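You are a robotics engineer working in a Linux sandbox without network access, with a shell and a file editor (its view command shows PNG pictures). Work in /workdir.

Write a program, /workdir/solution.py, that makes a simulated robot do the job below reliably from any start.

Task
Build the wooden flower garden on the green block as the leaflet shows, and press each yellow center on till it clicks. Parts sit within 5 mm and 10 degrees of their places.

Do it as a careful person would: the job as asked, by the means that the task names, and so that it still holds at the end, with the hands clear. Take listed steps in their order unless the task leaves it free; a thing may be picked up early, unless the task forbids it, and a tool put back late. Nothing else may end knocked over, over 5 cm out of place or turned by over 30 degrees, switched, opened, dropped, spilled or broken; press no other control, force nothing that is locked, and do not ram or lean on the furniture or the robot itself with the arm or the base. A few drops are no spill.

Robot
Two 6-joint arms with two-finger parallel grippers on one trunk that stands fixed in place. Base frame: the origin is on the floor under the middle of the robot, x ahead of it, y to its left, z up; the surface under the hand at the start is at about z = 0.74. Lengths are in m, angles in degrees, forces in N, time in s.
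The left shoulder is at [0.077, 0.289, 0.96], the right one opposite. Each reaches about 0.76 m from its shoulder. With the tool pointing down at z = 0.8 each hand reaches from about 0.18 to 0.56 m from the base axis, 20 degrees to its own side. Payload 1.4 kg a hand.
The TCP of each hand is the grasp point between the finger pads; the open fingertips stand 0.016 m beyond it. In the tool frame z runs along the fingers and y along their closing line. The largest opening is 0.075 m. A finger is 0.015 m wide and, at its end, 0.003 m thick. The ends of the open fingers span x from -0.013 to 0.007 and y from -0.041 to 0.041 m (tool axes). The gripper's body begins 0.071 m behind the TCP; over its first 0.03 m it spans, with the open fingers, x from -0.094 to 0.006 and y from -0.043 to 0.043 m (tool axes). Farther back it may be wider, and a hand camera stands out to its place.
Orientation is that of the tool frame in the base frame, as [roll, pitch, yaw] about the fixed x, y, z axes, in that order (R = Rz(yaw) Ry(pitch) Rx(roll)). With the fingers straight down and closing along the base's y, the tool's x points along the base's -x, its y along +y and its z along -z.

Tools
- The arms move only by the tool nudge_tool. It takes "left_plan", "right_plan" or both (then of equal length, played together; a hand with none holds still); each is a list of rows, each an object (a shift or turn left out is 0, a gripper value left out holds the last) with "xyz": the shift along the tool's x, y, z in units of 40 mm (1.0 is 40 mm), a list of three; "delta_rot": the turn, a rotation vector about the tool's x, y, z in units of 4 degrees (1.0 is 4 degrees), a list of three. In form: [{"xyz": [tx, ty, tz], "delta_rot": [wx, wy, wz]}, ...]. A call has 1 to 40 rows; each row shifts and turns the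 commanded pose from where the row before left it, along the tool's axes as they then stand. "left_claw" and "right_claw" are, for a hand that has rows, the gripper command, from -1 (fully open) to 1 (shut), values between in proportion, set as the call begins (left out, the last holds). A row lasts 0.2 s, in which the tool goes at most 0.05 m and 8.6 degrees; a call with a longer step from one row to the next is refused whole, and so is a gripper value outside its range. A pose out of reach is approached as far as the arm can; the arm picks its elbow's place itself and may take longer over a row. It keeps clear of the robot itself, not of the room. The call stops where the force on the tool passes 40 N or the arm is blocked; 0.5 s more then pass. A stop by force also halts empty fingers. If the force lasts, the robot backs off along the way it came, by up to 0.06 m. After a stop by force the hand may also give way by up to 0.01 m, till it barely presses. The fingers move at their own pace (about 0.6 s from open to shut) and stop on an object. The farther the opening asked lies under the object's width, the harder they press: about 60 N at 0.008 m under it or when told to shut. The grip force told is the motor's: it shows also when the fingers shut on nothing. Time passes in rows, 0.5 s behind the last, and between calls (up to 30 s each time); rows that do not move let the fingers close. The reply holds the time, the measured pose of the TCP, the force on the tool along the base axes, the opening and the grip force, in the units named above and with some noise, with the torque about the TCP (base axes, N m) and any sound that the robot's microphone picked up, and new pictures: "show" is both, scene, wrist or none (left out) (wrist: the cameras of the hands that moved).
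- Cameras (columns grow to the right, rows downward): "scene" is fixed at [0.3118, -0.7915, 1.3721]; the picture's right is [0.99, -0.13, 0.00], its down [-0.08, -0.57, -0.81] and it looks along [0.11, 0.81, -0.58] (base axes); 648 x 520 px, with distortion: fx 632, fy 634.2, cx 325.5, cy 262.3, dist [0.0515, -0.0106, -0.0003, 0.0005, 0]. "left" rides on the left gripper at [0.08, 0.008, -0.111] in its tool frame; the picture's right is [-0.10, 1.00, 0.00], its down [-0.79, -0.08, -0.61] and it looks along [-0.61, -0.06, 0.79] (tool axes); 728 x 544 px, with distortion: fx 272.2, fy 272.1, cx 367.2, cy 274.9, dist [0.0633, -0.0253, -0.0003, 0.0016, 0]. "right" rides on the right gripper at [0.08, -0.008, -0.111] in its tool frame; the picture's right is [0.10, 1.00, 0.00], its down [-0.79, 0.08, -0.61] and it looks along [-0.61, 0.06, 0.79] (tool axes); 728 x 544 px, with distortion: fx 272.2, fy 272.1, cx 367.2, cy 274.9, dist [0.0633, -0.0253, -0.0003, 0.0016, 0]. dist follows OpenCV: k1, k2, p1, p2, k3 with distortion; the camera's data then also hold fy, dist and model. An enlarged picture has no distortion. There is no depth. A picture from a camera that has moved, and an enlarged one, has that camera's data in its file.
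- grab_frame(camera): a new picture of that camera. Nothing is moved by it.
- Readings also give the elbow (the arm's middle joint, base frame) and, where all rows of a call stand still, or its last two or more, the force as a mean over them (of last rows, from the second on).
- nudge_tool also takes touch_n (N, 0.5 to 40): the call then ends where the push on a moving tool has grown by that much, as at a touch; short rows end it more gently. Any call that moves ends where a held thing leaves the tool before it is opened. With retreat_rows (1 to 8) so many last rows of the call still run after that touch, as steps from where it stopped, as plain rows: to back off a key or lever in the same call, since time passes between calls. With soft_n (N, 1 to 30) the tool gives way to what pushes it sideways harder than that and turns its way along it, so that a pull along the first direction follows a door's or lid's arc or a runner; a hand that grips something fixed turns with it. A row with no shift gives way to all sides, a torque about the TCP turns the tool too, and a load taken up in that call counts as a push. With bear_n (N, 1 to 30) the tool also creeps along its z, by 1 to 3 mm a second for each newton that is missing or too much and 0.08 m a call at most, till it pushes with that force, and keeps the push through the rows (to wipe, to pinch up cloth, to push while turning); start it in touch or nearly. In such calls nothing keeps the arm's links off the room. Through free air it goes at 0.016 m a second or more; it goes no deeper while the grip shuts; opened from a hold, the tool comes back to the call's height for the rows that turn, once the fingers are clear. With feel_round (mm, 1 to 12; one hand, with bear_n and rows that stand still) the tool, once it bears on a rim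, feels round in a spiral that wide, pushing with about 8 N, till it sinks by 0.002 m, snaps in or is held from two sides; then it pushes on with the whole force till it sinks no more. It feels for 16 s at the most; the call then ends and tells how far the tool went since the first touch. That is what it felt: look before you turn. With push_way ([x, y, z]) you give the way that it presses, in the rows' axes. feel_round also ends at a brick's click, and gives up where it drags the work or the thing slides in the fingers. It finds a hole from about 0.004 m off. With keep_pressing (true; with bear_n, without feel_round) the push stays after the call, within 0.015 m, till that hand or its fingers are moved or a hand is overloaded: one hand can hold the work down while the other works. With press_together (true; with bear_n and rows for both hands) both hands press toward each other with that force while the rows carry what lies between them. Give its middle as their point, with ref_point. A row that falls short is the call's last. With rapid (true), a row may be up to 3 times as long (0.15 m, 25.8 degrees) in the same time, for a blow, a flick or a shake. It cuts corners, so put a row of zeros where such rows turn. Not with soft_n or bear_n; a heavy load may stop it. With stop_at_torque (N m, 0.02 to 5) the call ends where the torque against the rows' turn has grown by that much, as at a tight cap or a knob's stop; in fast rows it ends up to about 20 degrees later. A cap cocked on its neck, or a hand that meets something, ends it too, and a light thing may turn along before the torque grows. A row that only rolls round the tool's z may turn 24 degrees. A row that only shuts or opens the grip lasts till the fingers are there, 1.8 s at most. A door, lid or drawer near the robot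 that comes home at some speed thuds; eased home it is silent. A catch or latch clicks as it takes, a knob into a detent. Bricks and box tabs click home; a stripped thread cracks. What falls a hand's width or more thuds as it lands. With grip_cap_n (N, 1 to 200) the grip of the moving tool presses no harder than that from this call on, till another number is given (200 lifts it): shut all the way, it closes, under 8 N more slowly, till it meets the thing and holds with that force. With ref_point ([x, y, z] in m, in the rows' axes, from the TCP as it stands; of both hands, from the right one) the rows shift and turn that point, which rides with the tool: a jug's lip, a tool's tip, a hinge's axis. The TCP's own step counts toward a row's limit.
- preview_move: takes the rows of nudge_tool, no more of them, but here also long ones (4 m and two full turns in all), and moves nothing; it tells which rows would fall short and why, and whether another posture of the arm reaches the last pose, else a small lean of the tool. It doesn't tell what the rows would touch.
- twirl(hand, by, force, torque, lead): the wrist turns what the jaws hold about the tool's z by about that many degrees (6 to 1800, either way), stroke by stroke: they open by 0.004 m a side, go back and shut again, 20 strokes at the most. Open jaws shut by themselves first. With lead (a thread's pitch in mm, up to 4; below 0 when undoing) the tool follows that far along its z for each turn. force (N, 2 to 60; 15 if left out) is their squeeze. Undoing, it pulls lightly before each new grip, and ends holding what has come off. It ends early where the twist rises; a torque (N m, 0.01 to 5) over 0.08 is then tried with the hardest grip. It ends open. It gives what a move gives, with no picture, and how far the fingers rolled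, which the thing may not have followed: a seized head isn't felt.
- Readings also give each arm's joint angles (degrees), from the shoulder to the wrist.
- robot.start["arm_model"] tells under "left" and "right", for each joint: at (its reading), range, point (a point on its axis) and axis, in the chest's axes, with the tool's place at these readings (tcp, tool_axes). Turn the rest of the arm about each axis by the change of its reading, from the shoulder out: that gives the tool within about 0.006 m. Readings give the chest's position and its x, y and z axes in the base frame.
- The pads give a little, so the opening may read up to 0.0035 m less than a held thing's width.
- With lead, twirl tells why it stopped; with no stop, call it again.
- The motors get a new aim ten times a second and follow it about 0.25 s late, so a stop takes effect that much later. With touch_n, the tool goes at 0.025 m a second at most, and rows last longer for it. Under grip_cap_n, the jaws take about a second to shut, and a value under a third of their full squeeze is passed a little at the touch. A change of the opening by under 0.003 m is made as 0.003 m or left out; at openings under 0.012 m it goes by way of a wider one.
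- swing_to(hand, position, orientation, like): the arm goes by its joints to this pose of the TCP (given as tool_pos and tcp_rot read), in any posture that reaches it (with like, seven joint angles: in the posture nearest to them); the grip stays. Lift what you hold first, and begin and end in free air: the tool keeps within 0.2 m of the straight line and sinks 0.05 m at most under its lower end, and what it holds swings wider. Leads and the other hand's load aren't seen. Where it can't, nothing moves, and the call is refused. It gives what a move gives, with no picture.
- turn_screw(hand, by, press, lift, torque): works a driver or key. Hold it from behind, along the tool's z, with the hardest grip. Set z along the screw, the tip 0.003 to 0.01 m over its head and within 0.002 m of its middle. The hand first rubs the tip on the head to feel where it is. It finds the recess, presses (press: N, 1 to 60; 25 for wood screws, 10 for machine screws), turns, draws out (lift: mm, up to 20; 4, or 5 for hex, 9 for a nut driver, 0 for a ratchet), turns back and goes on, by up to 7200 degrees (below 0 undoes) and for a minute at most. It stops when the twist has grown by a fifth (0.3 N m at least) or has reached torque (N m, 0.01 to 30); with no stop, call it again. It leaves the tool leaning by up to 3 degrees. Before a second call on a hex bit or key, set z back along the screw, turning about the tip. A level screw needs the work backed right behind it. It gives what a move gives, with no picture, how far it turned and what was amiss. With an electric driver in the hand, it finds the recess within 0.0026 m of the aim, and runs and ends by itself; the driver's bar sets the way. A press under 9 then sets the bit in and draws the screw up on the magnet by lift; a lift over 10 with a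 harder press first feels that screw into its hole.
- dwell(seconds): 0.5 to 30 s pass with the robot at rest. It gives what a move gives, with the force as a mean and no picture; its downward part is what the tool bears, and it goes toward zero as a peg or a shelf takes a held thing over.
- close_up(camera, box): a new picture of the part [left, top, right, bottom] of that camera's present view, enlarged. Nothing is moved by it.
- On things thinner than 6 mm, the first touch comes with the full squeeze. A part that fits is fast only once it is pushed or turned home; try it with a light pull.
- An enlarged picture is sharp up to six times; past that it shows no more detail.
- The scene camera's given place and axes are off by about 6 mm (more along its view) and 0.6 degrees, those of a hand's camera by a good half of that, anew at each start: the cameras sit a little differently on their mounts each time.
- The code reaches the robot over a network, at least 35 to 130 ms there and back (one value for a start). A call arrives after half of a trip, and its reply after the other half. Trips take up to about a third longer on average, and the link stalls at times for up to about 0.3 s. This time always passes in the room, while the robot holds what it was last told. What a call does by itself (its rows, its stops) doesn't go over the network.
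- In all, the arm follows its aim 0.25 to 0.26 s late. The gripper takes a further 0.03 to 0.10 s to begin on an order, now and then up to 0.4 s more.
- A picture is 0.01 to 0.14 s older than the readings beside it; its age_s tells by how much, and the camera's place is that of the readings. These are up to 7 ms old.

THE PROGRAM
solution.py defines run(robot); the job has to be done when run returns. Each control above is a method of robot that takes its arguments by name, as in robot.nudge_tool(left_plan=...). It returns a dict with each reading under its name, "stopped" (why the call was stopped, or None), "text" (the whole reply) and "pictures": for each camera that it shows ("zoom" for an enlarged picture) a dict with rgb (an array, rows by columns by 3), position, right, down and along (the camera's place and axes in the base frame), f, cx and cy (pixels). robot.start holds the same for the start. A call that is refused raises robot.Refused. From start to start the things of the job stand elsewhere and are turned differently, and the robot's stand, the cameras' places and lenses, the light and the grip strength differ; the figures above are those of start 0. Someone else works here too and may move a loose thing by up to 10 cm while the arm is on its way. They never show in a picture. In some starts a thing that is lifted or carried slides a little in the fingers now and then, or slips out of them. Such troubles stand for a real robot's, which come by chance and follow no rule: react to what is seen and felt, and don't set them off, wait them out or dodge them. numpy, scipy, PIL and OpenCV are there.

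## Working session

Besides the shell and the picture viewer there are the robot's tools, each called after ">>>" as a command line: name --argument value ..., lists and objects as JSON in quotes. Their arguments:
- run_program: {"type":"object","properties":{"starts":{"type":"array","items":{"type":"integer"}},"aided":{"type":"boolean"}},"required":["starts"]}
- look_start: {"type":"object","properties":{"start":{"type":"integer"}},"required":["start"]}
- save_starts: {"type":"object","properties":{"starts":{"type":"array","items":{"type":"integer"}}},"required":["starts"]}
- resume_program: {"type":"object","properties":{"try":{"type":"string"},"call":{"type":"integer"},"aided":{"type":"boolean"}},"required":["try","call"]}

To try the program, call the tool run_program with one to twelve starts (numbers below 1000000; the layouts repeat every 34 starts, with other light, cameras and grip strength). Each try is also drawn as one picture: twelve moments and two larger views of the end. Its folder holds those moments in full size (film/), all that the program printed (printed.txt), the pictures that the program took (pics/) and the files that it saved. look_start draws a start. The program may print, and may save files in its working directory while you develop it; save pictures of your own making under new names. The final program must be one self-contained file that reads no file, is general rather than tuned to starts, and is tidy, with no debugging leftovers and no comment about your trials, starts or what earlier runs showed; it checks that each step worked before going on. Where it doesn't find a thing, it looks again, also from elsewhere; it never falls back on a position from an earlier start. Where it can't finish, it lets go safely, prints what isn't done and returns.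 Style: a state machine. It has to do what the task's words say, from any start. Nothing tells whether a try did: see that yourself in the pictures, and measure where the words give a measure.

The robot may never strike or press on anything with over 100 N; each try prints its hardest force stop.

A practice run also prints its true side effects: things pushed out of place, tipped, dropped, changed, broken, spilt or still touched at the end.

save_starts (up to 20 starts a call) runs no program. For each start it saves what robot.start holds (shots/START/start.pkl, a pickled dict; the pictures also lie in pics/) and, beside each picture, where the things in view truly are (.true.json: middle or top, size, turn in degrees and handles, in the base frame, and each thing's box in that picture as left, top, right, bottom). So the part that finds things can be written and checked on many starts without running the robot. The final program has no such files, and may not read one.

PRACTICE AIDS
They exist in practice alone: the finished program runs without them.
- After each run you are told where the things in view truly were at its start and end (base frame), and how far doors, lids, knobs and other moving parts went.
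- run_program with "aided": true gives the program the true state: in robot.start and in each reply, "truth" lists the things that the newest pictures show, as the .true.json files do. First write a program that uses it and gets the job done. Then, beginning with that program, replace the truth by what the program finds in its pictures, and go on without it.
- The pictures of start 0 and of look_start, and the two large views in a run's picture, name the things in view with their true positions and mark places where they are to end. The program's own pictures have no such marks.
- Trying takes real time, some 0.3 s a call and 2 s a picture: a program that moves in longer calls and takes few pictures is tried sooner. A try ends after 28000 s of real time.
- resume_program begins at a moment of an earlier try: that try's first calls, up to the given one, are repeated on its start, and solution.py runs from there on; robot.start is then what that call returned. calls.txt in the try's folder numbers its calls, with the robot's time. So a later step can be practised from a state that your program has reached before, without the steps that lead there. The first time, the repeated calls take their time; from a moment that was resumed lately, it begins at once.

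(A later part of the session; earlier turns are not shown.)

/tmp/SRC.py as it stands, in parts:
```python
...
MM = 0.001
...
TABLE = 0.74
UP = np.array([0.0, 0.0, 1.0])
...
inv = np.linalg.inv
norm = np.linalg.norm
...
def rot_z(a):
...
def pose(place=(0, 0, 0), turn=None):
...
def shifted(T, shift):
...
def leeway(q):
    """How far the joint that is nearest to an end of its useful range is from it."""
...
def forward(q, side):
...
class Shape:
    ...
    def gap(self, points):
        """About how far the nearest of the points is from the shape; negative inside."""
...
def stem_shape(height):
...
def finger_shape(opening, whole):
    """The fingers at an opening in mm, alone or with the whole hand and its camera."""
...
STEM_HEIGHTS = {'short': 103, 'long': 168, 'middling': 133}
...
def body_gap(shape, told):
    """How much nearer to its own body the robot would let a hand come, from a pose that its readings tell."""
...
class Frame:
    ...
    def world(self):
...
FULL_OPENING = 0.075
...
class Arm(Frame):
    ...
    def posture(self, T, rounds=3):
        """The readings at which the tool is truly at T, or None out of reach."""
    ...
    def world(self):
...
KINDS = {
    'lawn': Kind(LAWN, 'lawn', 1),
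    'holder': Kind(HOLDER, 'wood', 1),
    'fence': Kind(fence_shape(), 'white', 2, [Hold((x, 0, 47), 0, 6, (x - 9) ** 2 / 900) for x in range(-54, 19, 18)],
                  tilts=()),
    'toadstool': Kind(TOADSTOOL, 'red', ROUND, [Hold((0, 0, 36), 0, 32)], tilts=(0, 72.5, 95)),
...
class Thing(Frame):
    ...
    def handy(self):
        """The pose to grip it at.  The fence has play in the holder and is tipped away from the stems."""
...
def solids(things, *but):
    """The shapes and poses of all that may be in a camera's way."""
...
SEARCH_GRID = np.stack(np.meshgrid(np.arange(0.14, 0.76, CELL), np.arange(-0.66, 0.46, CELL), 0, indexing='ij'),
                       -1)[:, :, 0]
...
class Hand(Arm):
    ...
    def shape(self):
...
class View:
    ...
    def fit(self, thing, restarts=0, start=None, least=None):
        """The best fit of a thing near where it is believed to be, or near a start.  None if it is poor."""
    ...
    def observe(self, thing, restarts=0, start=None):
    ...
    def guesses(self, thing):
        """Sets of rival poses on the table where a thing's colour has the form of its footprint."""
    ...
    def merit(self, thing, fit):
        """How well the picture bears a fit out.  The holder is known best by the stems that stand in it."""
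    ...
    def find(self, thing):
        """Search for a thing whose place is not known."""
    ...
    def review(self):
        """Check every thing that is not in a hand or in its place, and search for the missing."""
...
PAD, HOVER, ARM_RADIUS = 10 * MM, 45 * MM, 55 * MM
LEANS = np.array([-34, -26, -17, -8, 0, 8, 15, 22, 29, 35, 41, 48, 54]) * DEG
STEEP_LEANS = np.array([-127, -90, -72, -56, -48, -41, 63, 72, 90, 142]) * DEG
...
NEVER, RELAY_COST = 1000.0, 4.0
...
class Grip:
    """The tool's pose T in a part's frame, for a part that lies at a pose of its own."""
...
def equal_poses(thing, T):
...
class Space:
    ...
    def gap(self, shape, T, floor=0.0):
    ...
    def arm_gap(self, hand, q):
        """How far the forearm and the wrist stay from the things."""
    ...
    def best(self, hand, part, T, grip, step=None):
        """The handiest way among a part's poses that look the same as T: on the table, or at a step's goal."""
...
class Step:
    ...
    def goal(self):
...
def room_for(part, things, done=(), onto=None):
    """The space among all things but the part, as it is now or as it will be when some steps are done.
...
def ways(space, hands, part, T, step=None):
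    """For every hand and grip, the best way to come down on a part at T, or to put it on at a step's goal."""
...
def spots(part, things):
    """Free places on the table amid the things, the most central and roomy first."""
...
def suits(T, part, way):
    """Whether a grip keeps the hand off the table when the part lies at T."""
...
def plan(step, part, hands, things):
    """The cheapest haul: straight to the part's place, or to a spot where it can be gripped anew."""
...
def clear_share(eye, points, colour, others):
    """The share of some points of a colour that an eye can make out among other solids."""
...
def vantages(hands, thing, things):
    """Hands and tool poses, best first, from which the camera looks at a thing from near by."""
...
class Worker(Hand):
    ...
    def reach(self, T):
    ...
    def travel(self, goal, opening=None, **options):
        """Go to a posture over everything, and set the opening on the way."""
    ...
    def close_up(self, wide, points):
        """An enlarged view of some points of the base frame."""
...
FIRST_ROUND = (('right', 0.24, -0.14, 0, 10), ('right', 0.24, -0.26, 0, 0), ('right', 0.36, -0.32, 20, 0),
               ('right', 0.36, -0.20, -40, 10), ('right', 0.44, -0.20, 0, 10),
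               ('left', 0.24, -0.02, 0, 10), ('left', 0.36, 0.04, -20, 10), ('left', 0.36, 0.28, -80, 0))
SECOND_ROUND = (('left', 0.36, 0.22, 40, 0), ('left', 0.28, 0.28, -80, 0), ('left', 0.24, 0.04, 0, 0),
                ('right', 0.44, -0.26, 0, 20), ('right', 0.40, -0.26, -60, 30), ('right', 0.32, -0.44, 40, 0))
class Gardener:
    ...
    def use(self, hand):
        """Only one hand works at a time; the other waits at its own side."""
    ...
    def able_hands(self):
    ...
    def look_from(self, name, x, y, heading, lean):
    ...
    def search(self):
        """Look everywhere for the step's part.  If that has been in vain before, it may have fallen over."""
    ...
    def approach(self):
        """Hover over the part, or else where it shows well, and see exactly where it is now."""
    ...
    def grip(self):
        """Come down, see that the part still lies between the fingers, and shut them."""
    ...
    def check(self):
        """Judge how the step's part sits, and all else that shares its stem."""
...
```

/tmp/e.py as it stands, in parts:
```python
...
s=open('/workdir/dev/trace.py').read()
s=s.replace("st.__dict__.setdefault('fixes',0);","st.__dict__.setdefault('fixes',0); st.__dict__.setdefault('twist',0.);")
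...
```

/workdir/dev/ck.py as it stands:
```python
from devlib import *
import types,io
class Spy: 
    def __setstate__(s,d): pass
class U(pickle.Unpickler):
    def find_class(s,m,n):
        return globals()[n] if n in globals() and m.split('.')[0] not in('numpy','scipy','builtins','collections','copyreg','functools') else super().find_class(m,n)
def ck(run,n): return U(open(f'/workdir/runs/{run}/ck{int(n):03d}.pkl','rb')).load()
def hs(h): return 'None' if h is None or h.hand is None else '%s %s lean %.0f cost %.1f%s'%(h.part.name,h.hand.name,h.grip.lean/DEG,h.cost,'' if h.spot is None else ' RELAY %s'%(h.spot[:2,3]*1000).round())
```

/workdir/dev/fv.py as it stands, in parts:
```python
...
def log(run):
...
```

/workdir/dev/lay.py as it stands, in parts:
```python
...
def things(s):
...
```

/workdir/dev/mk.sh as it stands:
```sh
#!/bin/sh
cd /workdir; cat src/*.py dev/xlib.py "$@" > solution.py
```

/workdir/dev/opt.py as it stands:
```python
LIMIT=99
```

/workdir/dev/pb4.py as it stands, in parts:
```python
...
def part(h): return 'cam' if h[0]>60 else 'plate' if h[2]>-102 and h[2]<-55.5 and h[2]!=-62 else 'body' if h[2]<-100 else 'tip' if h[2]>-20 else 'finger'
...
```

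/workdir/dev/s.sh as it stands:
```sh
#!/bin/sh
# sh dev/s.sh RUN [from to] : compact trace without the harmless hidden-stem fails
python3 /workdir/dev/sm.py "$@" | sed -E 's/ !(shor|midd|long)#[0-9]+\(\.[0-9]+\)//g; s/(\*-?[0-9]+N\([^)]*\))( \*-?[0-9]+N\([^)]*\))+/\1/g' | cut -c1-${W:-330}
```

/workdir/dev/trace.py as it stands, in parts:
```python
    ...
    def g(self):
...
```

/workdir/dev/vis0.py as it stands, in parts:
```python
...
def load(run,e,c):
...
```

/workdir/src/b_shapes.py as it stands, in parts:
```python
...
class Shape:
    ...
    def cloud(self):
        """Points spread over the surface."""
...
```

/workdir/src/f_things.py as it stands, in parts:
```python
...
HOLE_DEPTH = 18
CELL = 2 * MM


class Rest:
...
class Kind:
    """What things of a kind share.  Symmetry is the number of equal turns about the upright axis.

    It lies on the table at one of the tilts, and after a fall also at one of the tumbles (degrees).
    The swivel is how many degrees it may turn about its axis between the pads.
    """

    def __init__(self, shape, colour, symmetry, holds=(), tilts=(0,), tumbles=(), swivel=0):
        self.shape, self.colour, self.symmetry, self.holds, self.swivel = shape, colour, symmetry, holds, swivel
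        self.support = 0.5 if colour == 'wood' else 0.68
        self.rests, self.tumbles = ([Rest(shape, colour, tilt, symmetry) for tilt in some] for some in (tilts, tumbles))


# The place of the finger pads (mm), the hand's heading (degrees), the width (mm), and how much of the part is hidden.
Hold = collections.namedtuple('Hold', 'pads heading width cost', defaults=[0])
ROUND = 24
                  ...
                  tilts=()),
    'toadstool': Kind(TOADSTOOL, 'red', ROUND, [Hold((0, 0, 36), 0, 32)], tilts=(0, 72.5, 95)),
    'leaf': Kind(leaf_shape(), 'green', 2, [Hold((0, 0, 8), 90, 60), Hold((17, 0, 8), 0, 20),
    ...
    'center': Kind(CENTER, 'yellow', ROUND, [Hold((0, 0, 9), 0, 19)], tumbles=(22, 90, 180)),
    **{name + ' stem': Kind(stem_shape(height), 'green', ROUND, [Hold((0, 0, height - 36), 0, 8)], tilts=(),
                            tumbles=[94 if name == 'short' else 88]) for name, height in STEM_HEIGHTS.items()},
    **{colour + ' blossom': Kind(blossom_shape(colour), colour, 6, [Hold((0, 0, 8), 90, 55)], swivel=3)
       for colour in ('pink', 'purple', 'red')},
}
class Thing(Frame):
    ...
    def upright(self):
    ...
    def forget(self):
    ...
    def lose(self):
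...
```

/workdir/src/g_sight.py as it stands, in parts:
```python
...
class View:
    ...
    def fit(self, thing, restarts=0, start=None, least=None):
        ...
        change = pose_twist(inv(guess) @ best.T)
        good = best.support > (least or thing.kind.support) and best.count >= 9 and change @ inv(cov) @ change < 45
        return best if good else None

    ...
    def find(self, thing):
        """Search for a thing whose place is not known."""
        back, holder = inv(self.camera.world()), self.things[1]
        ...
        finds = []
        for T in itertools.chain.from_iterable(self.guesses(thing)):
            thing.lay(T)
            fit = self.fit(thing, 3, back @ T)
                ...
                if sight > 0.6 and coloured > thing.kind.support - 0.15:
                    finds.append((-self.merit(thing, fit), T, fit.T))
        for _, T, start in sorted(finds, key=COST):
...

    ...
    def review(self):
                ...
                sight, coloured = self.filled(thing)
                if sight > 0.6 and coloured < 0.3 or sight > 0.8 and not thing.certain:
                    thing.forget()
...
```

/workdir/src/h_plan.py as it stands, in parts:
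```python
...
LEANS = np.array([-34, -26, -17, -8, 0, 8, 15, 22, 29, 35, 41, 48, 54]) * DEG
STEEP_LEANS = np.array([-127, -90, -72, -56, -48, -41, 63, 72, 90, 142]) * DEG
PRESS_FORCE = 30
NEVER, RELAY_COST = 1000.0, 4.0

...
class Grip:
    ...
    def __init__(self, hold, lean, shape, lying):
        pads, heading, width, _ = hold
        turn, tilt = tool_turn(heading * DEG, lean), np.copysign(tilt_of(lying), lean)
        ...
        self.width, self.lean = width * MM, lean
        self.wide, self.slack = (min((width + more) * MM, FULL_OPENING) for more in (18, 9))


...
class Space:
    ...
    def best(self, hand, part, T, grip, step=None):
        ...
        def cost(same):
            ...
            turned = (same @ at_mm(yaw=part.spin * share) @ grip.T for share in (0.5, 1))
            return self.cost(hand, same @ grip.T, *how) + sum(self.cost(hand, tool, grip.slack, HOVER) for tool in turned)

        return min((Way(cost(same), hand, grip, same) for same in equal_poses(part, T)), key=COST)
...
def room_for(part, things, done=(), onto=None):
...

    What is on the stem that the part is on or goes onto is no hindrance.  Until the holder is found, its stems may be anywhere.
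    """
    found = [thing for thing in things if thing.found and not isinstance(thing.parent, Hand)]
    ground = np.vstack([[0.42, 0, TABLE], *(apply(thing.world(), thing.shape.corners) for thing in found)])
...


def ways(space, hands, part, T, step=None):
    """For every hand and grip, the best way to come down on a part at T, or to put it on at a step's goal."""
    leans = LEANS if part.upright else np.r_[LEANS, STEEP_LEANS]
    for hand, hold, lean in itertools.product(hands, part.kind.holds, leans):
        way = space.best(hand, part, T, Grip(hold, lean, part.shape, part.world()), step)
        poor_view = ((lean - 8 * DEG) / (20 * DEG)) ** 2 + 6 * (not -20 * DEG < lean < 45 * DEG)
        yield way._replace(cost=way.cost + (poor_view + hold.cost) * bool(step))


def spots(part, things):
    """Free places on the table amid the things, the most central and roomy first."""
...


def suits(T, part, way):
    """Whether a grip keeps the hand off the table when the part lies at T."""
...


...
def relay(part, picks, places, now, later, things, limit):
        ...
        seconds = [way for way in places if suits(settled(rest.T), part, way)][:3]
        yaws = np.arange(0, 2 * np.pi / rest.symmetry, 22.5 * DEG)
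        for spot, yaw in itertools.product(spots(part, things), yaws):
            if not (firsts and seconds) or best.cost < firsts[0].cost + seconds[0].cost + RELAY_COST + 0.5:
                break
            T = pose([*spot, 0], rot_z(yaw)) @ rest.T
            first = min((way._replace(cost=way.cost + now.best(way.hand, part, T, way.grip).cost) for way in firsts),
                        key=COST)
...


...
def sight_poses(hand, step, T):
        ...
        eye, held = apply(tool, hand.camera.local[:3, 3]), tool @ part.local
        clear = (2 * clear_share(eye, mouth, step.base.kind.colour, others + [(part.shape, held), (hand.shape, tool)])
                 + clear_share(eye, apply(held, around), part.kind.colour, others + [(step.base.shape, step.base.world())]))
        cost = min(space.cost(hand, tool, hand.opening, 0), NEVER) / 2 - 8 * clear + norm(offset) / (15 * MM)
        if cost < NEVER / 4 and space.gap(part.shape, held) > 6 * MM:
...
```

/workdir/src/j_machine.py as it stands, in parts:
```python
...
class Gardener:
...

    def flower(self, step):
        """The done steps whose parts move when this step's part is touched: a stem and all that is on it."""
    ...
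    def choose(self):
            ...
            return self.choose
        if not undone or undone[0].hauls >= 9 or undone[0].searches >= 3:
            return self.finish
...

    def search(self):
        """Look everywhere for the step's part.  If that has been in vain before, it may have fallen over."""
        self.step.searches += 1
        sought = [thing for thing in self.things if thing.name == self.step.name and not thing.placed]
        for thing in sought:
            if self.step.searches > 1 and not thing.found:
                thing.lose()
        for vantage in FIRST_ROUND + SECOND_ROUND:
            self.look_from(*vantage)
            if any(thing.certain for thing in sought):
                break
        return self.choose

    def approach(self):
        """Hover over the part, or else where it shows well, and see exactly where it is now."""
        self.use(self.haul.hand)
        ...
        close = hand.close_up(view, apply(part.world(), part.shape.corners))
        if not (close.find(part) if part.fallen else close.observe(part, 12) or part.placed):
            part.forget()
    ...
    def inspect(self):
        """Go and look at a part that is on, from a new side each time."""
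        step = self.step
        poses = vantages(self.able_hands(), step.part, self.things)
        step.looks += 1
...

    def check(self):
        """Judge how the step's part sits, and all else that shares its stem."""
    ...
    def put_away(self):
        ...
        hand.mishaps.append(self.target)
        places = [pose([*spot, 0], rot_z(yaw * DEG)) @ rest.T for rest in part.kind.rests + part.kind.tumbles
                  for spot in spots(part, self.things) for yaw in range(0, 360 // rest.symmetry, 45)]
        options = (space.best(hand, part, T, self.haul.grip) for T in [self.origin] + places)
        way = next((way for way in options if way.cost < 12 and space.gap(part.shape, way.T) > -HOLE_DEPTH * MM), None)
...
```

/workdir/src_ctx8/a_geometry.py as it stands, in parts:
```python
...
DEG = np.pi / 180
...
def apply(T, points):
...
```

View /workdir/dev/t1.png

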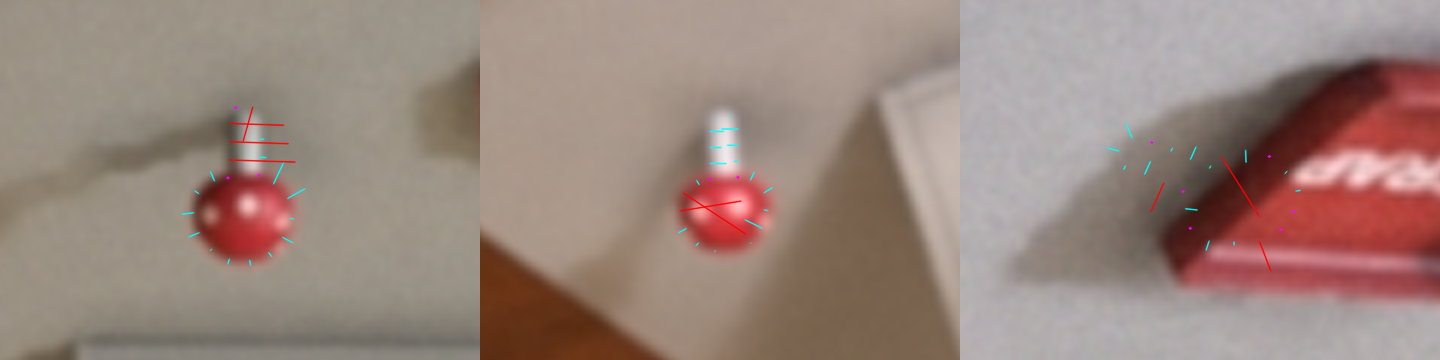

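```bash
cd /workdir; export OMP_NUM_THREADS=1; cat > dev/np.py <<'E'
# why no plan: np.py RUN N name
from ck import *
run,n,name=sys.argv[1:4]; g=ck(run,n); L=pickle.load(open(f'/workdir/runs/{run}/log.pkl','rb'))
TN={'toadstool':'wooden toadstool','center':'flower center','leaf':'leaf pair'}
tr=[(m,t['centre'],t['yaw'],t['tilt']) for m,e in enumerate(L) for t in e.get('truth') or [] if t['name']==TN.get(name,name) and m<=int(n)+3]; print('truth',tr[-1])
step=[s for s in g.steps if s.name==name and not s.part][0]; part=[t for t in g.things if t.name==name and not t.placed][0]
print(part.found,len(part.eyes),(apply(part.world(),part.shape.middle)*1000).round(),'axis',part.world()[:3,2].round(2))
if part.found:
    picks=list(ways(room_for(part,g.things),g.able_hands(),part,part.handy())); places=list(ways(room_for(part,g.things,onto=step.base),g.able_hands(),part,step.goal(),step))
    for W in(picks,places): print(' '.join('%s%d:%.0f'%(w.hand.name[0],round(w.grip.lean/DEG),w.cost) for w in W if w.cost<NEVER))
    t=time.time(); print(hs(plan(step,part,g.able_hands(),g.things)),time.time()-t)
E
grep -n "^import\|^from" dev/devlib.py; ls runs/030_start2/ck08* runs/030_start2/ck09* runs/030_start6/ck1[1-4]*; python3 dev/np.py 030_start2 86 'long stem'; python3 dev/np.py 030_start2 90 'long stem';  python3 dev/np.py 030_start6 117 'middling stem'; grep -n "JOINT\|LIMITS\|def leeway" -A2 src/a_geometry.py | head -20; grep -n "def stem_shape" -A6 src/b_shapes.py
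```

```text
1:import sys,pickle,json,glob,os,time; sys.path.insert(0,'/workdir/dev')
5:from tile import tile
6:from scipy.optimize import least_squares
runs/030_start2/ck086.pkl
runs/030_start2/ck089.pkl
runs/030_start2/ck090.pkl
runs/030_start2/ck091.pkl
runs/030_start6/ck117.pkl
runs/030_start6/ck120.pkl
runs/030_start6/ck123.pkl
runs/030_start6/ck128.pkl
runs/030_start6/ck131.pkl
runs/030_start6/ck136.pkl
runs/030_start6/ck139.pkl
truth (89, [0.288, -0.248, 0.746], 96.0, 88)
False 0 [650.00  -2.00 747.00] axis [ 0.84  0.55  0.03]
truth (92, [0.288, -0.248, 0.746], 96.0, 88)
True 3 [ 293.00 -249.00  746.00] axis [-1.00 -0.02  0.04]

r-34:11 r-26:10 r-17:2 r-8:2 r0:1 r8:0 r15:0 r22:1 r29:1 r35:2 r41:4 r48:11 r54:13 r-72:31 r-56:18 r-48:15 r-41:13 r63:16 r72:21 l-34:12 l-26:10 l-17:3 l-8:2 l0:2 l8:1 l15:0 l22:1 l29:1 l35:2 l41:3 l48:10 l54:12 l-72:29 l-56:18 l-48:15 l-41:13 l63:14 l72:17
long stem right lean 15 cost 1000.2 0.8170418739318848
truth (120, [0.287, -0.03, 0.758], -172.0, 104)
True 1 [289.00 -19.00 747.00] axis [ 0.05  0.98 -0.22]
r90:1 r142:4 l-90:0 l-72:0 l-56:1 l-48:6
r-34:12 r-26:10 r-17:2 r-8:1 r0:0 r8:0 r15:0 r22:1 r29:2 r35:3 r41:5 r-48:20 r-41:15 l-34:12 l-26:10 l-17:3 l-8:3 l0:3 l8:2 l15:1 l22:1 l29:2 l35:2 l41:3 l48:10 l54:12 l-72:30 l-56:18 l-48:15 l-41:13 l63:14 l72:17
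middling stem left lean -56 cost 19.5 2.2553088665008545
118:JOINT_LOW = np.array([-75, -30, 26, -88, 15, -118]) * DEG
119:JOINT_HIGH = np.array([85, 112, 156, 88, 165, 118]) * DEG
120-
121-
122:def leeway(q):
123-    """How far the joint that is nearest to an end of its useful range is from it."""
124:    return -1.0 if q is None else min((q - JOINT_LOW).min(), (JOINT_HIGH - q).min())
125-
126-
85:def stem_shape(height):
86-    return Shape('green', [turned([(2.5, height - 18), (2.5, height - 1.1), (1.4, height)], sides=20),
87-                           turned([(3.2, 0), (4, 0.8), (4, height - 18.8), (3.2, height - 18)], sides=20),
88-                           turned([(7, height - 64), (7, height - 60)], sides=24)])
89-
90-
91-def blossom_shape(colour):
```

```bash
cd /workdir; for f in runs/02[2479]*/trace.txt runs/030*/trace.txt; do awk '/^[A-Z]/{s=$1} s=="APPROACH" && /toadstool f[0-9][0-9][0-9]/ && $4!="f272" {printf "%s:%s ", $2,$6}' $f; done; echo
```

```text
fit:0.82 fit:0.78 fit:0.93 fit:0.75 fit:0.81 fit:0.73 fit:0.88 fit:0.86 fit:0.81 fit:0.87 fit:0.76 fit:0.74 FAIL:0.07 fit:0.85 fit:0.81 fit:0.76 fit:0.73 fit:0.85 fit:0.77 fit:0.81 fit:0.87 fit:0.77 fit:0.88 fit:0.90 fit:0.78 fit:0.72 fit:0.75 fit:0.85 fit:0.81 fit:0.87 fit:0.83 fit:0.85 fit:0.84 fit:0.76 fit:0.76 FAIL:0.60 FAIL:0.41 fit:0.69 fit:0.70 FAIL:0.58 FAIL:0.09 FAIL:0.00 FAIL:0.09 FAIL:0.28 FAIL:0.03 FAIL:0.08 FAIL:0.13 FAIL:0.65 FAIL:0.60 FAIL:0.51 FAIL:0.03 FAIL:0.03 FAIL:0.02 FAIL:0.75 FAIL:0.12 fit:0.77 
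```

```bash
cd /workdir; export OMP_NUM_THREADS=1; for f in runs/02[2479]*/trace.txt runs/030*/trace.txt; do awk -v r=$(basename $(dirname $f)) '/^[A-Z]/{s=$1} s=="APPROACH" && /fit toadstool f[0-9][0-9][0-9]/ && $4!="f272" {print $6, r ":" substr($1,2)}' $f; done | sort | head -8 | tee /tmp/low.txt | tr '\n' ' '; rm -f dev/t1.png; python3 dev/fv.py $(sed -n 3,8p /tmp/low.txt | cut -d' ' -f2) | cut -c1-60
```

```text
0.69 030_start9:54 0.70 030_start9:54 0.72 029_start27:50 0.73 022_start4:37 0.73 027_start17:46 0.74 024_start17:47 0.75 022_start3:33 0.75 029_start28:42 029_start27:50 toadstool sup 0.71 n161 [ 0.04 -0.06 -0.26  0
022_start4:37 toadstool sup 0.72 n162 [ 0.01 -0.10 -0.16 -0.
027_start17:46 toadstool sup 0.73 n172 [-0.11 -0.20  0.07  0
024_start17:47 toadstool sup 0.74 n172 [-0.10 -0.18  0.02  0
022_start3:33 toadstool sup 0.75 n169 [-0.04 -0.25  0.12 -0.
029_start28:42 toadstool sup 0.74 n156 [-0.06 -0.43 -0.02 -0
```

View /workdir/dev/t1.png

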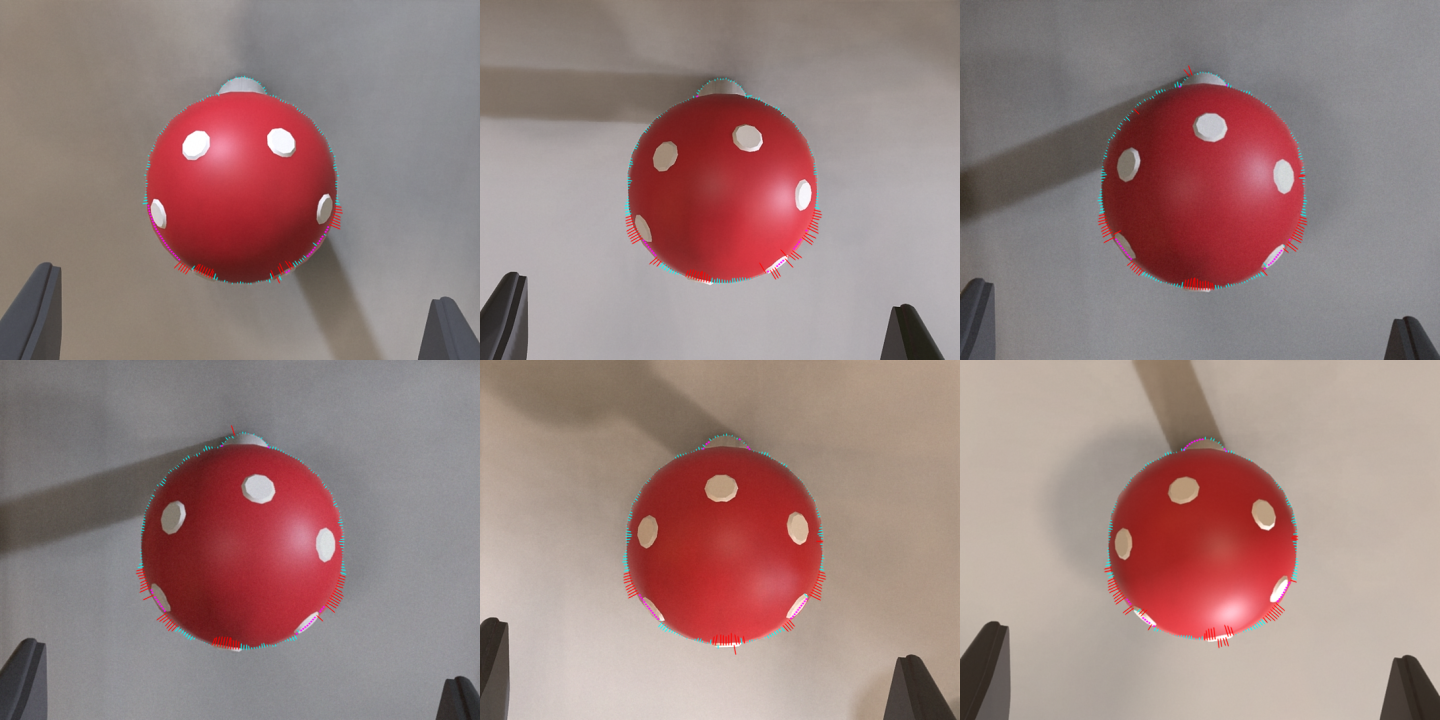

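```bash
cd /workdir; export OMP_NUM_THREADS=1; cat > /tmp/e1.py <<'E'
from dev.ed import *
sub(F,"""    The swivel is how many degrees it may turn about its axis between the pads.
""","""    The swivel is how many degrees it may turn about its axis between the pads, and the dots are
    the share of its outline that painted dots spoil in an enlarged picture.
""")
sub(F,"tumbles=(), swivel=0):","tumbles=(), swivel=0, dots=0):")
sub(F,"        self.support = 0.5 if colour == 'wood' else 0.68\n","        self.support, self.dots = 0.5 if colour == 'wood' else 0.68, dots\n")
sub(F,"tilts=(0, 72.5, 95)),","tilts=(0, 72.5, 95), dots=0.12),")
cut(F,"    **{name + ' stem': Kind(","    **{colour + ' blossom'","""    **{name + ' stem': Kind(stem_shape(height), 'green', ROUND,
                            [Hold((0, 0, height - 36), 0, 8), Hold((0, 0, height - 76), 0, 8, NEVER)], tilts=(),
                            tumbles=[94 if name == 'short' else 88]) for name, height in STEM_HEIGHTS.items()},
""")
sub(F,"CELL = 2 * MM\n","CELL = 2 * MM\nNEVER = 1000.0  # the cost of what cannot be done\n")
sub(F,"the width (mm), and how much of the part is hidden.","the width (mm), and the cost of putting it on so.")
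sub(H,"NEVER, RELAY_COST = 1000.0, 4.0","RELAY_COST = 4.0")
sub(H,"[-127, -90, -72, -56, -48, -41, 63, 72, 90, 142]","[-127, -108, -90, -72, -56, -48, -41, 63, 72, 90, 108, 142]")
sub(H,"""    leans = LEANS if part.upright else np.r_[LEANS, STEEP_LEANS]
    for hand, hold, lean in itertools.product(hands, part.kind.holds, leans):
""","""    leans = LEANS if part.upright else np.r_[LEANS, STEEP_LEANS]
    holds = [hold for hold in part.kind.holds if hold.cost < NEVER or not part.upright]
    for hand, hold, lean in itertools.product(hands, holds, leans):
""")
sub(G,"""        good = best.support > (least or thing.kind.support) and best.count >= 9 and change @ inv(cov) @ change < 45
        return best if good else None""","""        least = (least or thing.kind.support) - thing.kind.dots * (self.picture.f > 500)
        return best if best.support > least and best.count >= 9 and change @ inv(cov) @ change < 45 else None""")
sub(G,'''        """Search for a thing whose place is not known."""''','''        """Search for a thing, and for how it lies.  Where the picture leaves that open, it stands upright."""''')
sub(G,"""        for T in itertools.chain.from_iterable(self.guesses(thing)):
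""","""        for T in itertools.chain([thing.world()] * thing.found, *self.guesses(thing)):
""")
sub(G,"finds.append((-self.merit(thing, fit), T, fit.T))","finds.append((-self.merit(thing, fit) - 6 * (thing.upright and not thing.fallen), T, fit.T))")
sub(G,"sight > 0.8 and not thing.certain:","sight > 0.8 and not (thing.certain and thing.upright):")
cut(J,"    def search(self):","    def approach(self):",'''    def search(self):
        """Look afresh at the step's parts, and everywhere for the missing.  They may have fallen over."""
        self.step.searches += 1
        sought = [thing for thing in self.things if thing.name == self.step.name and not thing.placed]
        for thing in sought:
            if thing.found:
                self.study(thing)
            elif self.step.searches > 1:
                thing.lose()
        for vantage in FIRST_ROUND + SECOND_ROUND:
            if not all(thing.certain for thing in sought):
                self.look_from(*vantage)
        return self.choose

''')
sub(J,"    def flower(self, step):",'''    def look_at(self, thing, rank):
        """Take the camera to a thing, to the vantage of that rank.  False if there is none."""
        poses = vantages(self.able_hands(), thing, self.things)
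        if poses:
            hand, T = poses[rank % len(poses)]
            self.use(hand)
            hand.travel(hand.reach(T), FULL_OPENING, show='wrist')
        return bool(poses)

    def study(self, thing):
        """Find out from near by whether and how a loose thing lies where it is believed to."""
        if self.look_at(thing, 2 * self.step.searches - 2):
            view = self.hand.view()
            view.review()
            if thing.found and not self.hand.close_up(view, apply(thing.world(), thing.shape.corners)).find(thing):
                thing.forget()

    def flower(self, step):''')
cut(J,"        step = self.step\n        poses = vantages(","    def check(self):","""        self.step.looks += 1
        return self.check if self.look_at(self.step.part, 2 * self.step.looks - 2) else self.choose

""")
sub(J,"undone[0].searches >= 3","undone[0].searches >= 4")
sub(J,"if not (close.find(part) if part.fallen else close.observe(part, 12) or part.placed):","if not (close.find(part) if part.fallen or not part.upright else close.observe(part, 12) or part.placed):")
E
python3 /tmp/e1.py; grep -n "NEVER" src/f_things.py; python3 dev/np.py 030_start2 90 'long stem' | cut -c1-150;  python3 dev/rs.py toadstool 030_start0 029_start26 027_start18 | grep -v "0.00  0.00"
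```

```text
8:NEVER = 1000.0  # the cost of what cannot be done
70:                            [Hold((0, 0, height - 36), 0, 8), Hold((0, 0, height - 76), 0, 8, NEVER)], tilts=(),
truth (92, [0.288, -0.248, 0.746], 96.0, 88)
True 3 [ 293.00 -249.00  746.00] axis [-1.00 -0.02  0.04]

r-34:11 r-26:10 r-17:2 r-8:2 r0:1 r8:0 r15:0 r22:1 r29:1 r35:2 r41:4 r48:11 r54:13 r-72:31 r-56:18 r-48:15 r-41:13 r63:16 r72:21 l-34:12 l-26:10 l-17:
long stem right lean 15 cost 1000.2 0.8835077285766602
030_start0 3 NEW 1 [ 551.00 -231.00  745.00] 73 (15, np.float64(1.0)) [ 1.00  0.80]
030_start0 4 kept 1 [ 560.00 -231.00  740.00] 0 (16, np.float64(1.0)) [ 1.00  0.89]
030_start0 5 kept 2 [ 560.00 -231.00  740.00] 0 (14, np.float64(0.78)) [ 1.00  0.90]
030_start0 6 kept 3 [ 560.00 -231.00  740.00] 0 (16, np.float64(0.84)) [ 1.00  0.91]
029_start26 5 NEW 1 [ 680.00 -377.00  740.00] 0 (17, np.float64(0.81)) [ 1.00  0.86]
029_start26 6 kept 2 [ 681.00 -377.00  740.00] 0 (15, np.float64(0.79)) [ 1.00  0.90]
027_start18 2 NEW 1 [ 538.00  232.00  744.00] 72 (13, np.float64(0.68)) [ 1.00  1.00]
027_start18 4 NEW 1 [ 569.00 -328.00  759.00] 95 (17, np.float64(1.0)) [ 1.00  0.88]
027_start18 5 kept 2 [ 576.00 -318.00  759.00] 94 (15, np.float64(0.94)) [ 1.00  0.83]
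027_start18 6 kept 1 [ 587.00 -326.00  740.00] 0 (15, np.float64(0.83)) [ 1.00  0.88]
```

```bash
cd /workdir; export OMP_NUM_THREADS=1; cat > /tmp/t4.py <<'E'
import sys; sys.path.insert(0,'/workdir/dev')
from ck import *
g=ck('030_start2',90); part=g.things[2]; part.kind=KINDS[part.name]
picks=list(ways(room_for(part,g.things),g.able_hands(),part,part.handy()))
print(' '.join('%s%d/%d:%.0f'%(w.hand.name[0],round(w.grip.lean/DEG),w.grip.T[2,3]/MM,w.cost) for w in picks if w.cost<NEVER))
print(hs(plan(g.steps[2],part,g.able_hands(),g.things)))
E
python3 /tmp/t4.py
```

```text
long stem right lean 15 cost 1000.2
```

```bash
cd /workdir; export OMP_NUM_THREADS=1; cat >> /tmp/t4.py <<'E'
hand=g.hands['right']; sp=room_for(part,g.things)
for hold in part.kind.holds:
  for lean in (-127,-108,-90,90,108,127):
    gr=Grip(hold,lean*DEG,part.shape,part.world())
    T=min((s@gr.T for s in equal_poses(part,part.handy())),key=lambda T:T[2,2]); sh=finger_shape(round(gr.wide/MM),True)
    q=hand.posture(T,1)
    print(hold.pads[2],lean,(T[:3,3]*1000).round(),'z',T[:3,2].round(2),'x',T[:3,0].round(2),'h %.1f'%((apply(T,sh.corners)[:,2].min()-TABLE)/MM),'lee %.0f'%(leeway(q)/DEG),q is not None and 'body %.0f arm %.0f gap %.0f'%(body_gap(sh,forward(q,1))/MM,sp.arm_gap(hand,q)/MM,min(sp.gap(sh,shifted(T,u*UP),TABLE) for u in(0,.02,.045,.067))/MM), q is not None and (q/DEG).round())
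E
python3 /tmp/t4.py | cut -c1-190
```

```text
long stem right lean 15 cost 1000.2
132 -127 [ 251.00 -250.00  758.00] z [-0.63 -0.00 -0.78] x [-0.78 -0.02  0.63] h 1.8 lee 25 body 68 arm 14 gap -8 [  10.00   53.00  104.00   63.00   86.00    9.00]
132 -108 [ 248.00 -250.00  759.00] z [-0.34  0.01 -0.94] x [-0.94 -0.02  0.34] h 2.2 lee 33 body 56 arm 45 gap -1 [  11.00   36.00  123.00   42.00   88.00   11.00]
132 -90 [ 245.00 -250.00  758.00] z [-0.04  0.01 -1.00] x [-1.00 -0.02  0.04] h 2.0 lee 14 body 10 arm 45 gap -2 [  13.00   20.00  142.00   22.00   90.00   14.00]
132 90 [ 245.00 -250.00  758.00] z [-0.04  0.01 -1.00] x [ 1.00  0.02 -0.04] h 1.9 lee -42 body -14 arm 31 gap -1 [  19.00    5.00  161.00   16.00   90.00 -160.00]
132 108 [ 248.00 -250.00  759.00] z [-0.34  0.01 -0.94] x [ 0.94  0.02 -0.34] h 1.8 lee -47 body 12 arm 56 gap -1 [  15.00   18.00  144.00   40.00   86.00 -165.00]
132 127 [ 251.00 -250.00  758.00] z [-0.63 -0.00 -0.78] x [ 0.78  0.02 -0.63] h 1.7 lee -52 body 46 arm 44 gap -1 [  12.00   35.00  124.00   61.00   85.00 -170.00]
92 -127 [ 291.00 -249.00  757.00] z [-0.63 -0.00 -0.78] x [-0.78 -0.02  0.63] h 1.1 lee 18 body 108 arm 36 gap -8 [  9.00  59.00  91.00  70.00  86.00   8.00]
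92 -108 [ 288.00 -249.00  758.00] z [-0.34  0.01 -0.94] x [-0.94 -0.02  0.34] h 1.5 lee 40 body 96 arm 46 gap 1 [  10.00   41.00  112.00   48.00   88.00   10.00]
92 -90 [ 285.00 -249.00  758.00] z [-0.04  0.01 -1.00] x [-1.00 -0.02  0.04] h 1.3 lee 24 body 50 arm 49 gap 1 [  11.00   26.00  132.00   26.00   90.00   12.00]
92 90 [ 285.00 -249.00  758.00] z [-0.04  0.01 -1.00] x [ 1.00  0.02 -0.04] h 1.2 lee -45 body 23 arm 60 gap -2 [  16.00   12.00  153.00   18.00   90.00 -163.00]
92 108 [ 288.00 -249.00  758.00] z [-0.34  0.01 -0.94] x [ 0.94  0.02 -0.34] h 1.1 lee -49 body 52 arm 48 gap 0 [  13.00   24.00  134.00   43.00   87.00 -167.00]
92 127 [ 291.00 -249.00  757.00] z [-0.63 -0.00 -0.78] x [ 0.78  0.02 -0.63] h 1.0 lee -53 body 86 arm 57 gap 2 [  11.00   40.00  113.00   67.00   85.00 -171.00]
```

```bash
cd /workdir; export OMP_NUM_THREADS=1; cat > /tmp/e1.py <<'E'
from dev.ed import *
sub(H,"pads, heading, width, _ = hold","pads, heading, width, cost = hold")
sub(H,"for more in (18, 9))","for more in (18 if cost < NEVER else 9, 9))")
sub(F,"the width (mm), and the cost of putting it on so.","the width (mm), and the cost of putting it on so.\n# A hold that never serves for that is a way to get a fallen part out of a tight place.")
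E
python3 /tmp/e1.py; python3 /tmp/t4.py | head -2 | cut -c1-190; awk 'length>120 {print FILENAME": "FNR": "length}' src/*.py; printf "RESUME='/workdir/runs/030_start2/ck090.pkl'\ndef PATCH(g):\n    for t in g.things: t.kind=KINDS[t.name]; t.shape=t.kind.shape\n    for s in g.steps: s.searches=0\nLIMIT=3\n" > dev/opt.py; sh dev/mk.sh dev/trace.py dev/opt.py
```

```text
r-108/88:4 r-90/92:3
long stem right lean 15 cost 1000.2
src/b_shapes.py: 145: 121
src/h_plan.py: 109: 122
src/h_plan.py: 202: 128
src/h_plan.py: 326: 124
```

```bash
cd /workdir; export OMP_NUM_THREADS=1; cat > /tmp/e1.py <<'E'
from dev.ed import *
cut(H,"def spots(part, things):","def suits(",'''def spots(part, things, rest):
    """Poses for a part to rest at on the table, clear of the things but amid them, the most central and roomy first."""
    found = [thing for thing in things if thing.found]
    hull = ConvexHull(np.vstack([apply(thing.world(), thing.shape.corners)[:, :2] for thing in found]))
    others = cKDTree(np.vstack([thing.cloud()[:, :2] for thing in found if thing is not part]))
    grid = SEARCH_GRID[::10, :440:10].reshape(-1, 3)[:, :2]
    inside = -(grid @ hull.equations[:, :2].T + hull.equations[:, 2]).max(1)
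    room = others.query(grid)[0] - min(part.shape.radius, 0.035)
    cost = norm(grid - [0.36, -0.04], axis=1) - 3 * np.minimum(room, 0.045) - 3 * np.minimum(inside, 0.02)
    places = [grid[k] for k in np.argsort(cost) if room[k] > 0.015 and inside[k] > 0][:14]
    for place, yaw in itertools.product(places, np.arange(0, 360 / rest.symmetry, 22.5) * DEG):
        T = pose([*place, 0], rot_z(yaw)) @ rest.T
        if others.query(apply(T, part.shape.cloud)[:, :2])[0].min() > 0.015:
            yield T


''')
sub(H,"""        yaws = np.arange(0, 2 * np.pi / rest.symmetry, 22.5 * DEG)
        for spot, yaw in itertools.product(spots(part, things), yaws):
""","""        for T in spots(part, things, rest):
""")
sub(H,"            T = pose([*spot, 0], rot_z(yaw)) @ rest.T\n","")
cut(J,"        places = [pose([*spot, 0]","        options = (space","        places = [T for rest in part.kind.rests + part.kind.tumbles for T in spots(part, self.things, rest)]\n")
sub(H,"""    What is on the stem that the part is on or goes onto is no hindrance.  Until the holder is found, its stems may be anywhere.
""","""    What is on the stem that the part is on or goes onto is no hindrance.
    Until the holder is found, its stems may be anywhere.
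""")
sub(H,"""            return self.cost(hand, same @ grip.T, *how) + sum(self.cost(hand, tool, grip.slack, HOVER) for tool in turned)
""","""            return self.cost(hand, same @ grip.T, *how) + sum(self.cost(hand, at, grip.slack, HOVER) for at in turned)
""")
sub(H,"""        clear = (2 * clear_share(eye, mouth, step.base.kind.colour, others + [(part.shape, held), (hand.shape, tool)])
                 + clear_share(eye, apply(held, around), part.kind.colour, others + [(step.base.shape, step.base.world())]))
""","""        clear = 2 * clear_share(eye, mouth, step.base.kind.colour, others + [(part.shape, held), (hand.shape, tool)])
        clear += clear_share(eye, apply(held, around), part.kind.colour, solids(hand.things, part))
""")
E
python3 /tmp/e1.py; python3 /tmp/t4.py | head -2 | cut -c1-190; sed -n 145p src/b_shapes.py; awk 'length>120 {print FILENAME": "FNR": "length}' src/*.py;  sh dev/mk.sh dev/trace.py dev/opt.py
```

```text
r-108/88:4 r-90/92:3
long stem right lean -90 cost 26.5 RELAY [ 240.00  144.00]
HOLES = Shape('green', [turned([(4.25, -0.2), (4.25, 0)], hole, 16) for hole in STEM_HOLES.values()])  # as dark as stems
src/b_shapes.py: 145: 121
```

>>> resume_program --try "030_start2" --call 90 --aided true

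```text
start 2: the program ran to its end; ended at 540 s after 158 calls; force stops 0; side effects: none; picture: runs/031_start2/film.png
truly, at the start (base frame, m): lawn block middle [0.339, -0.107, 0.753], turned 78.0 degrees; short stem middle [0.349, -0.348, 0.797], turned 167.0 degrees; leaf pair middle [0.272, 0.177, 0.744], turned -33.0 degrees; pink blossom middle [0.333, 0.095, 0.744], turned 175.0 degrees; long stem middle [0.398, -0.359, 0.83], turned 167.0 degrees; leaf pair middle [0.469, 0.035, 0.744], turned -5.0 degrees; purple blossom middle [0.508, 0.139, 0.744], turned -9.0 degrees; middling stem middle [0.3, -0.337, 0.812], turned 167.0 degrees; leaf pair middle [0.572, -0.25, 0.744], turned -111.0 degrees; red blossom middle [0.477, -0.125, 0.744], turned 140.0 degrees; picket fence middle [0.334, -0.3, 0.776], turned 167.0 degrees; wooden toadstool middle [0.475, -0.267, 0.766], turned -6.0 degrees; flower center middle [0.393, 0.047, 0.748], turned 43.0 degrees; flower center middle [0.272, 0.261, 0.748], turned -152.0 degrees; flower center middle [0.496, -0.029, 0.748], turned 4.0 degrees; stem block middle [0.329, -0.321, 0.752], turned 167.0 degrees
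truly, at the end (base frame, m): lawn block middle [0.339, -0.107, 0.753], turned 78.0 degrees; short stem middle [0.35, -0.347, 0.797], turned 168.0 degrees; leaf pair middle [0.272, 0.177, 0.744], turned -33.0 degrees; pink blossom middle [0.333, 0.095, 0.744], turned 175.0 degrees; long stem middle [0.231, 0.067, 0.746], turned -5.0 degrees; leaf pair middle [0.469, 0.035, 0.744], turned -5.0 degrees; purple blossom middle [0.508, 0.139, 0.744], turned -9.0 degrees; middling stem middle [0.301, -0.336, 0.812], turned 168.0 degrees; leaf pair middle [0.572, -0.25, 0.744], turned -111.0 degrees; red blossom middle [0.477, -0.125, 0.744], turned 140.0 degrees; picket fence middle [0.366, -0.148, 0.778], turned -102.0 degrees; wooden toadstool middle [0.385, -0.039, 0.774], turned 35.0 degrees; flower center middle [0.393, 0.047, 0.748], turned 43.0 degrees; flower center middle [0.272, 0.261, 0.748], turned -152.0 degrees; flower center middle [0.496, -0.029, 0.748], turned 4.0 degrees; worn pad middle [0.25, 0.345, 0.744], turned 180.0 degrees
Not done: the long stem on the lawn is not on.
Not done: the middling stem on the lawn is not on.
Not done: the short stem on the lawn is not on.
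Not done: the leaf on the short stem is not on.
Not done: the leaf on the middling stem is not on.
Not done: the leaf on the long stem is not on.
Not done: the pink blossom on the short stem is not on.
Not done: the red blossom on the middling stem is not on.
Not done: the purple blossom on the long stem is not on.
Not done: the center on the short stem is not on.
Not done: the center on the middling stem is not on.
Not done: the center on the long stem is not on.
```

```bash
cd /workdir; W=330 sh dev/s.sh 031_start2; grep -v "fit \|FAIL" runs/031_start2/trace.txt | grep -n "RECOVER\|STOP\|PUT_AWAY" | cut -c1-200 | head
```

```text
@0 long stem R -90 x11 c26.5 RELAY: <SET_DOWN @8>
@14 long stem R -41 x9 c16.0: S@22 S@24 S@26 S@28 S@30 S@32 S@34 S@36 S@38 S@40 <PUT_AWAY @41> <SET_DOWN @42>
@48 long stem L 63 x-11 c16.0: <RECOVER @50 the hand ran into something>
@52 long stem R -41 x9 c16.0: S@62 S@64 S@66 S@68 S@70 S@72 S@74 S@76 S@78 S@80 <PUT_AWAY @81> <SET_DOWN @82>
@88 long stem R -41 x9 c17.3: S@96 S@98 S@100 S@102 S@104 S@106 S@108 S@110 S@112 S@114 <PUT_AWAY @115> <SET_DOWN @116>
@122 long stem R -41 x9 c17.3: S@131 S@133 S@135 S@137 S@139 S@141 S@143 S@145 S@147 S@149 <PUT_AWAY @150> <SET_DOWN @151> <FINISH @157 t535>
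45:PUT_AWAY @41 t286
56:    @50 t318 off [244.2 6.8 809.5] F [-1.0 3.9 -0.8] op 26.0 sq 0 STOP 
57:RECOVER @50 t318 the hand ran into something
87:PUT_AWAY @81 t379
124:PUT_AWAY @115 t449
162:PUT_AWAY @150 t517
```

```bash
cd /workdir; export OMP_NUM_THREADS=1; sed -n '/^SIGHT @22/,/^SIGHT @26/p' runs/031_start2/trace.txt | cut -c1-140; python3 - <<'E'
import pickle
L=pickle.load(open('/workdir/runs/031_start2/log.pkl','rb')); print(L[50]['text'][-330:])
E
rm -f dev/t1.png; python3 dev/fv.py 031_start2:22 031_start2:23 031_start2:25 | cut -c1-100
```

```text
SIGHT @22 t257
    #22 fit lawn f272 sup 0.99 n140 d[0.5 0.5 0.4 0.1 -0.1 -0.0] s[0.15 0.08 0.30 0.12 0.11 0.06]
    #23 fit long stem f1643 sup 0.88 n58 d[0.4 0.1 -0.3 0.1 -0.1 0.0] s[0.72 0.33 0.72 0.12 0.25 0.42]
    #23 fit long stem f1643 sup 0.87 n59 d[3.0 -0.2 -0.3 -0.0 -1.0 -0.1] s[0.94 0.42 1.06 0.15 0.33 0.88]
    #23 fit lawn f1643 sup 1.00 n105 d[-0.1 -0.1 -0.0 -0.0 -0.0 0.0] s[0.14 0.08 0.30 0.12 0.11 0.05]
CARRY @23 t257
SIGHT @24 t260
    #24 fit lawn f272 sup 0.99 n134 d[-0.1 0.7 -0.1 0.1 0.0 0.1] s[0.15 0.09 0.29 0.12 0.10 0.07]
    #24 fit long stem f272 sup 0.92 n12 d[0.2 0.0 -0.1 0.0 0.1 -0.0] s[0.90 0.39 0.74 0.14 0.33 0.43]
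    #24 fit long stem f272 sup 0.93 n13 d[1.3 1.0 -0.4 0.4 -0.2 -0.0] s[2.23 1.44 2.67 0.54 0.83 1.65]
    #25 FAIL long stem f1627 sup 0.55 n35 d[-0.1 0.1 -0.1 0.1 0.1 0.0] s[0.94 0.41 0.73 0.15 0.34 0.44]
    #25 fit long stem f1627 sup 0.88 n60 d[2.0 -0.3 -0.0 -0.1 -0.8 -0.0] s[0.92 0.39 0.97 0.14 0.33 0.88]
    #25 fit lawn f1627 sup 1.00 n119 d[-0.1 -0.1 -0.0 -0.0 -0.0 0.1] s[0.13 0.08 0.29 0.12 0.11 0.05]
CARRY @25 t260
SIGHT @26 t264
0.01, -0.02, 0.01]
right_opening: 0.0256
right_finger_force: 0.0
right_joint angles: [-22.0, -14.8, 0.0, 102.3, 78.0, 84.3, -21.0]
right_elbow: [0.0159, -0.282, 1.2149]
left joints allow a turn about the tool's z of: [10.0, -140.0]
chest position: [-0.0, -0.0, 0.96]
chest axes: [[1.0, 0.0, 0.0], [0.0, 1.0, 0.0], [0.0, 0.0, 1.0]]
031_start2:22 lawn sup 0.99 n140 [ 0.46  0.47  0.35  0.10 -0.11 -0.03]
031_start2:23 long stem sup 0.87 n59 [ 2.97 -0.20 -0.33 -0.03 -1.03 -0.06]
031_start2:23 lawn sup 1.00 n105 [-0.08 -0.09 -0.02 -0.01 -0.00  0.03]
031_start2:25 long stem sup 0.84 n56 [ 1.01 -0.21  0.01 -0.07 -0.49 -0.07]
031_start2:25 lawn sup 1.00 n119 [-0.08 -0.06 -0.01 -0.02 -0.01  0.09]
```

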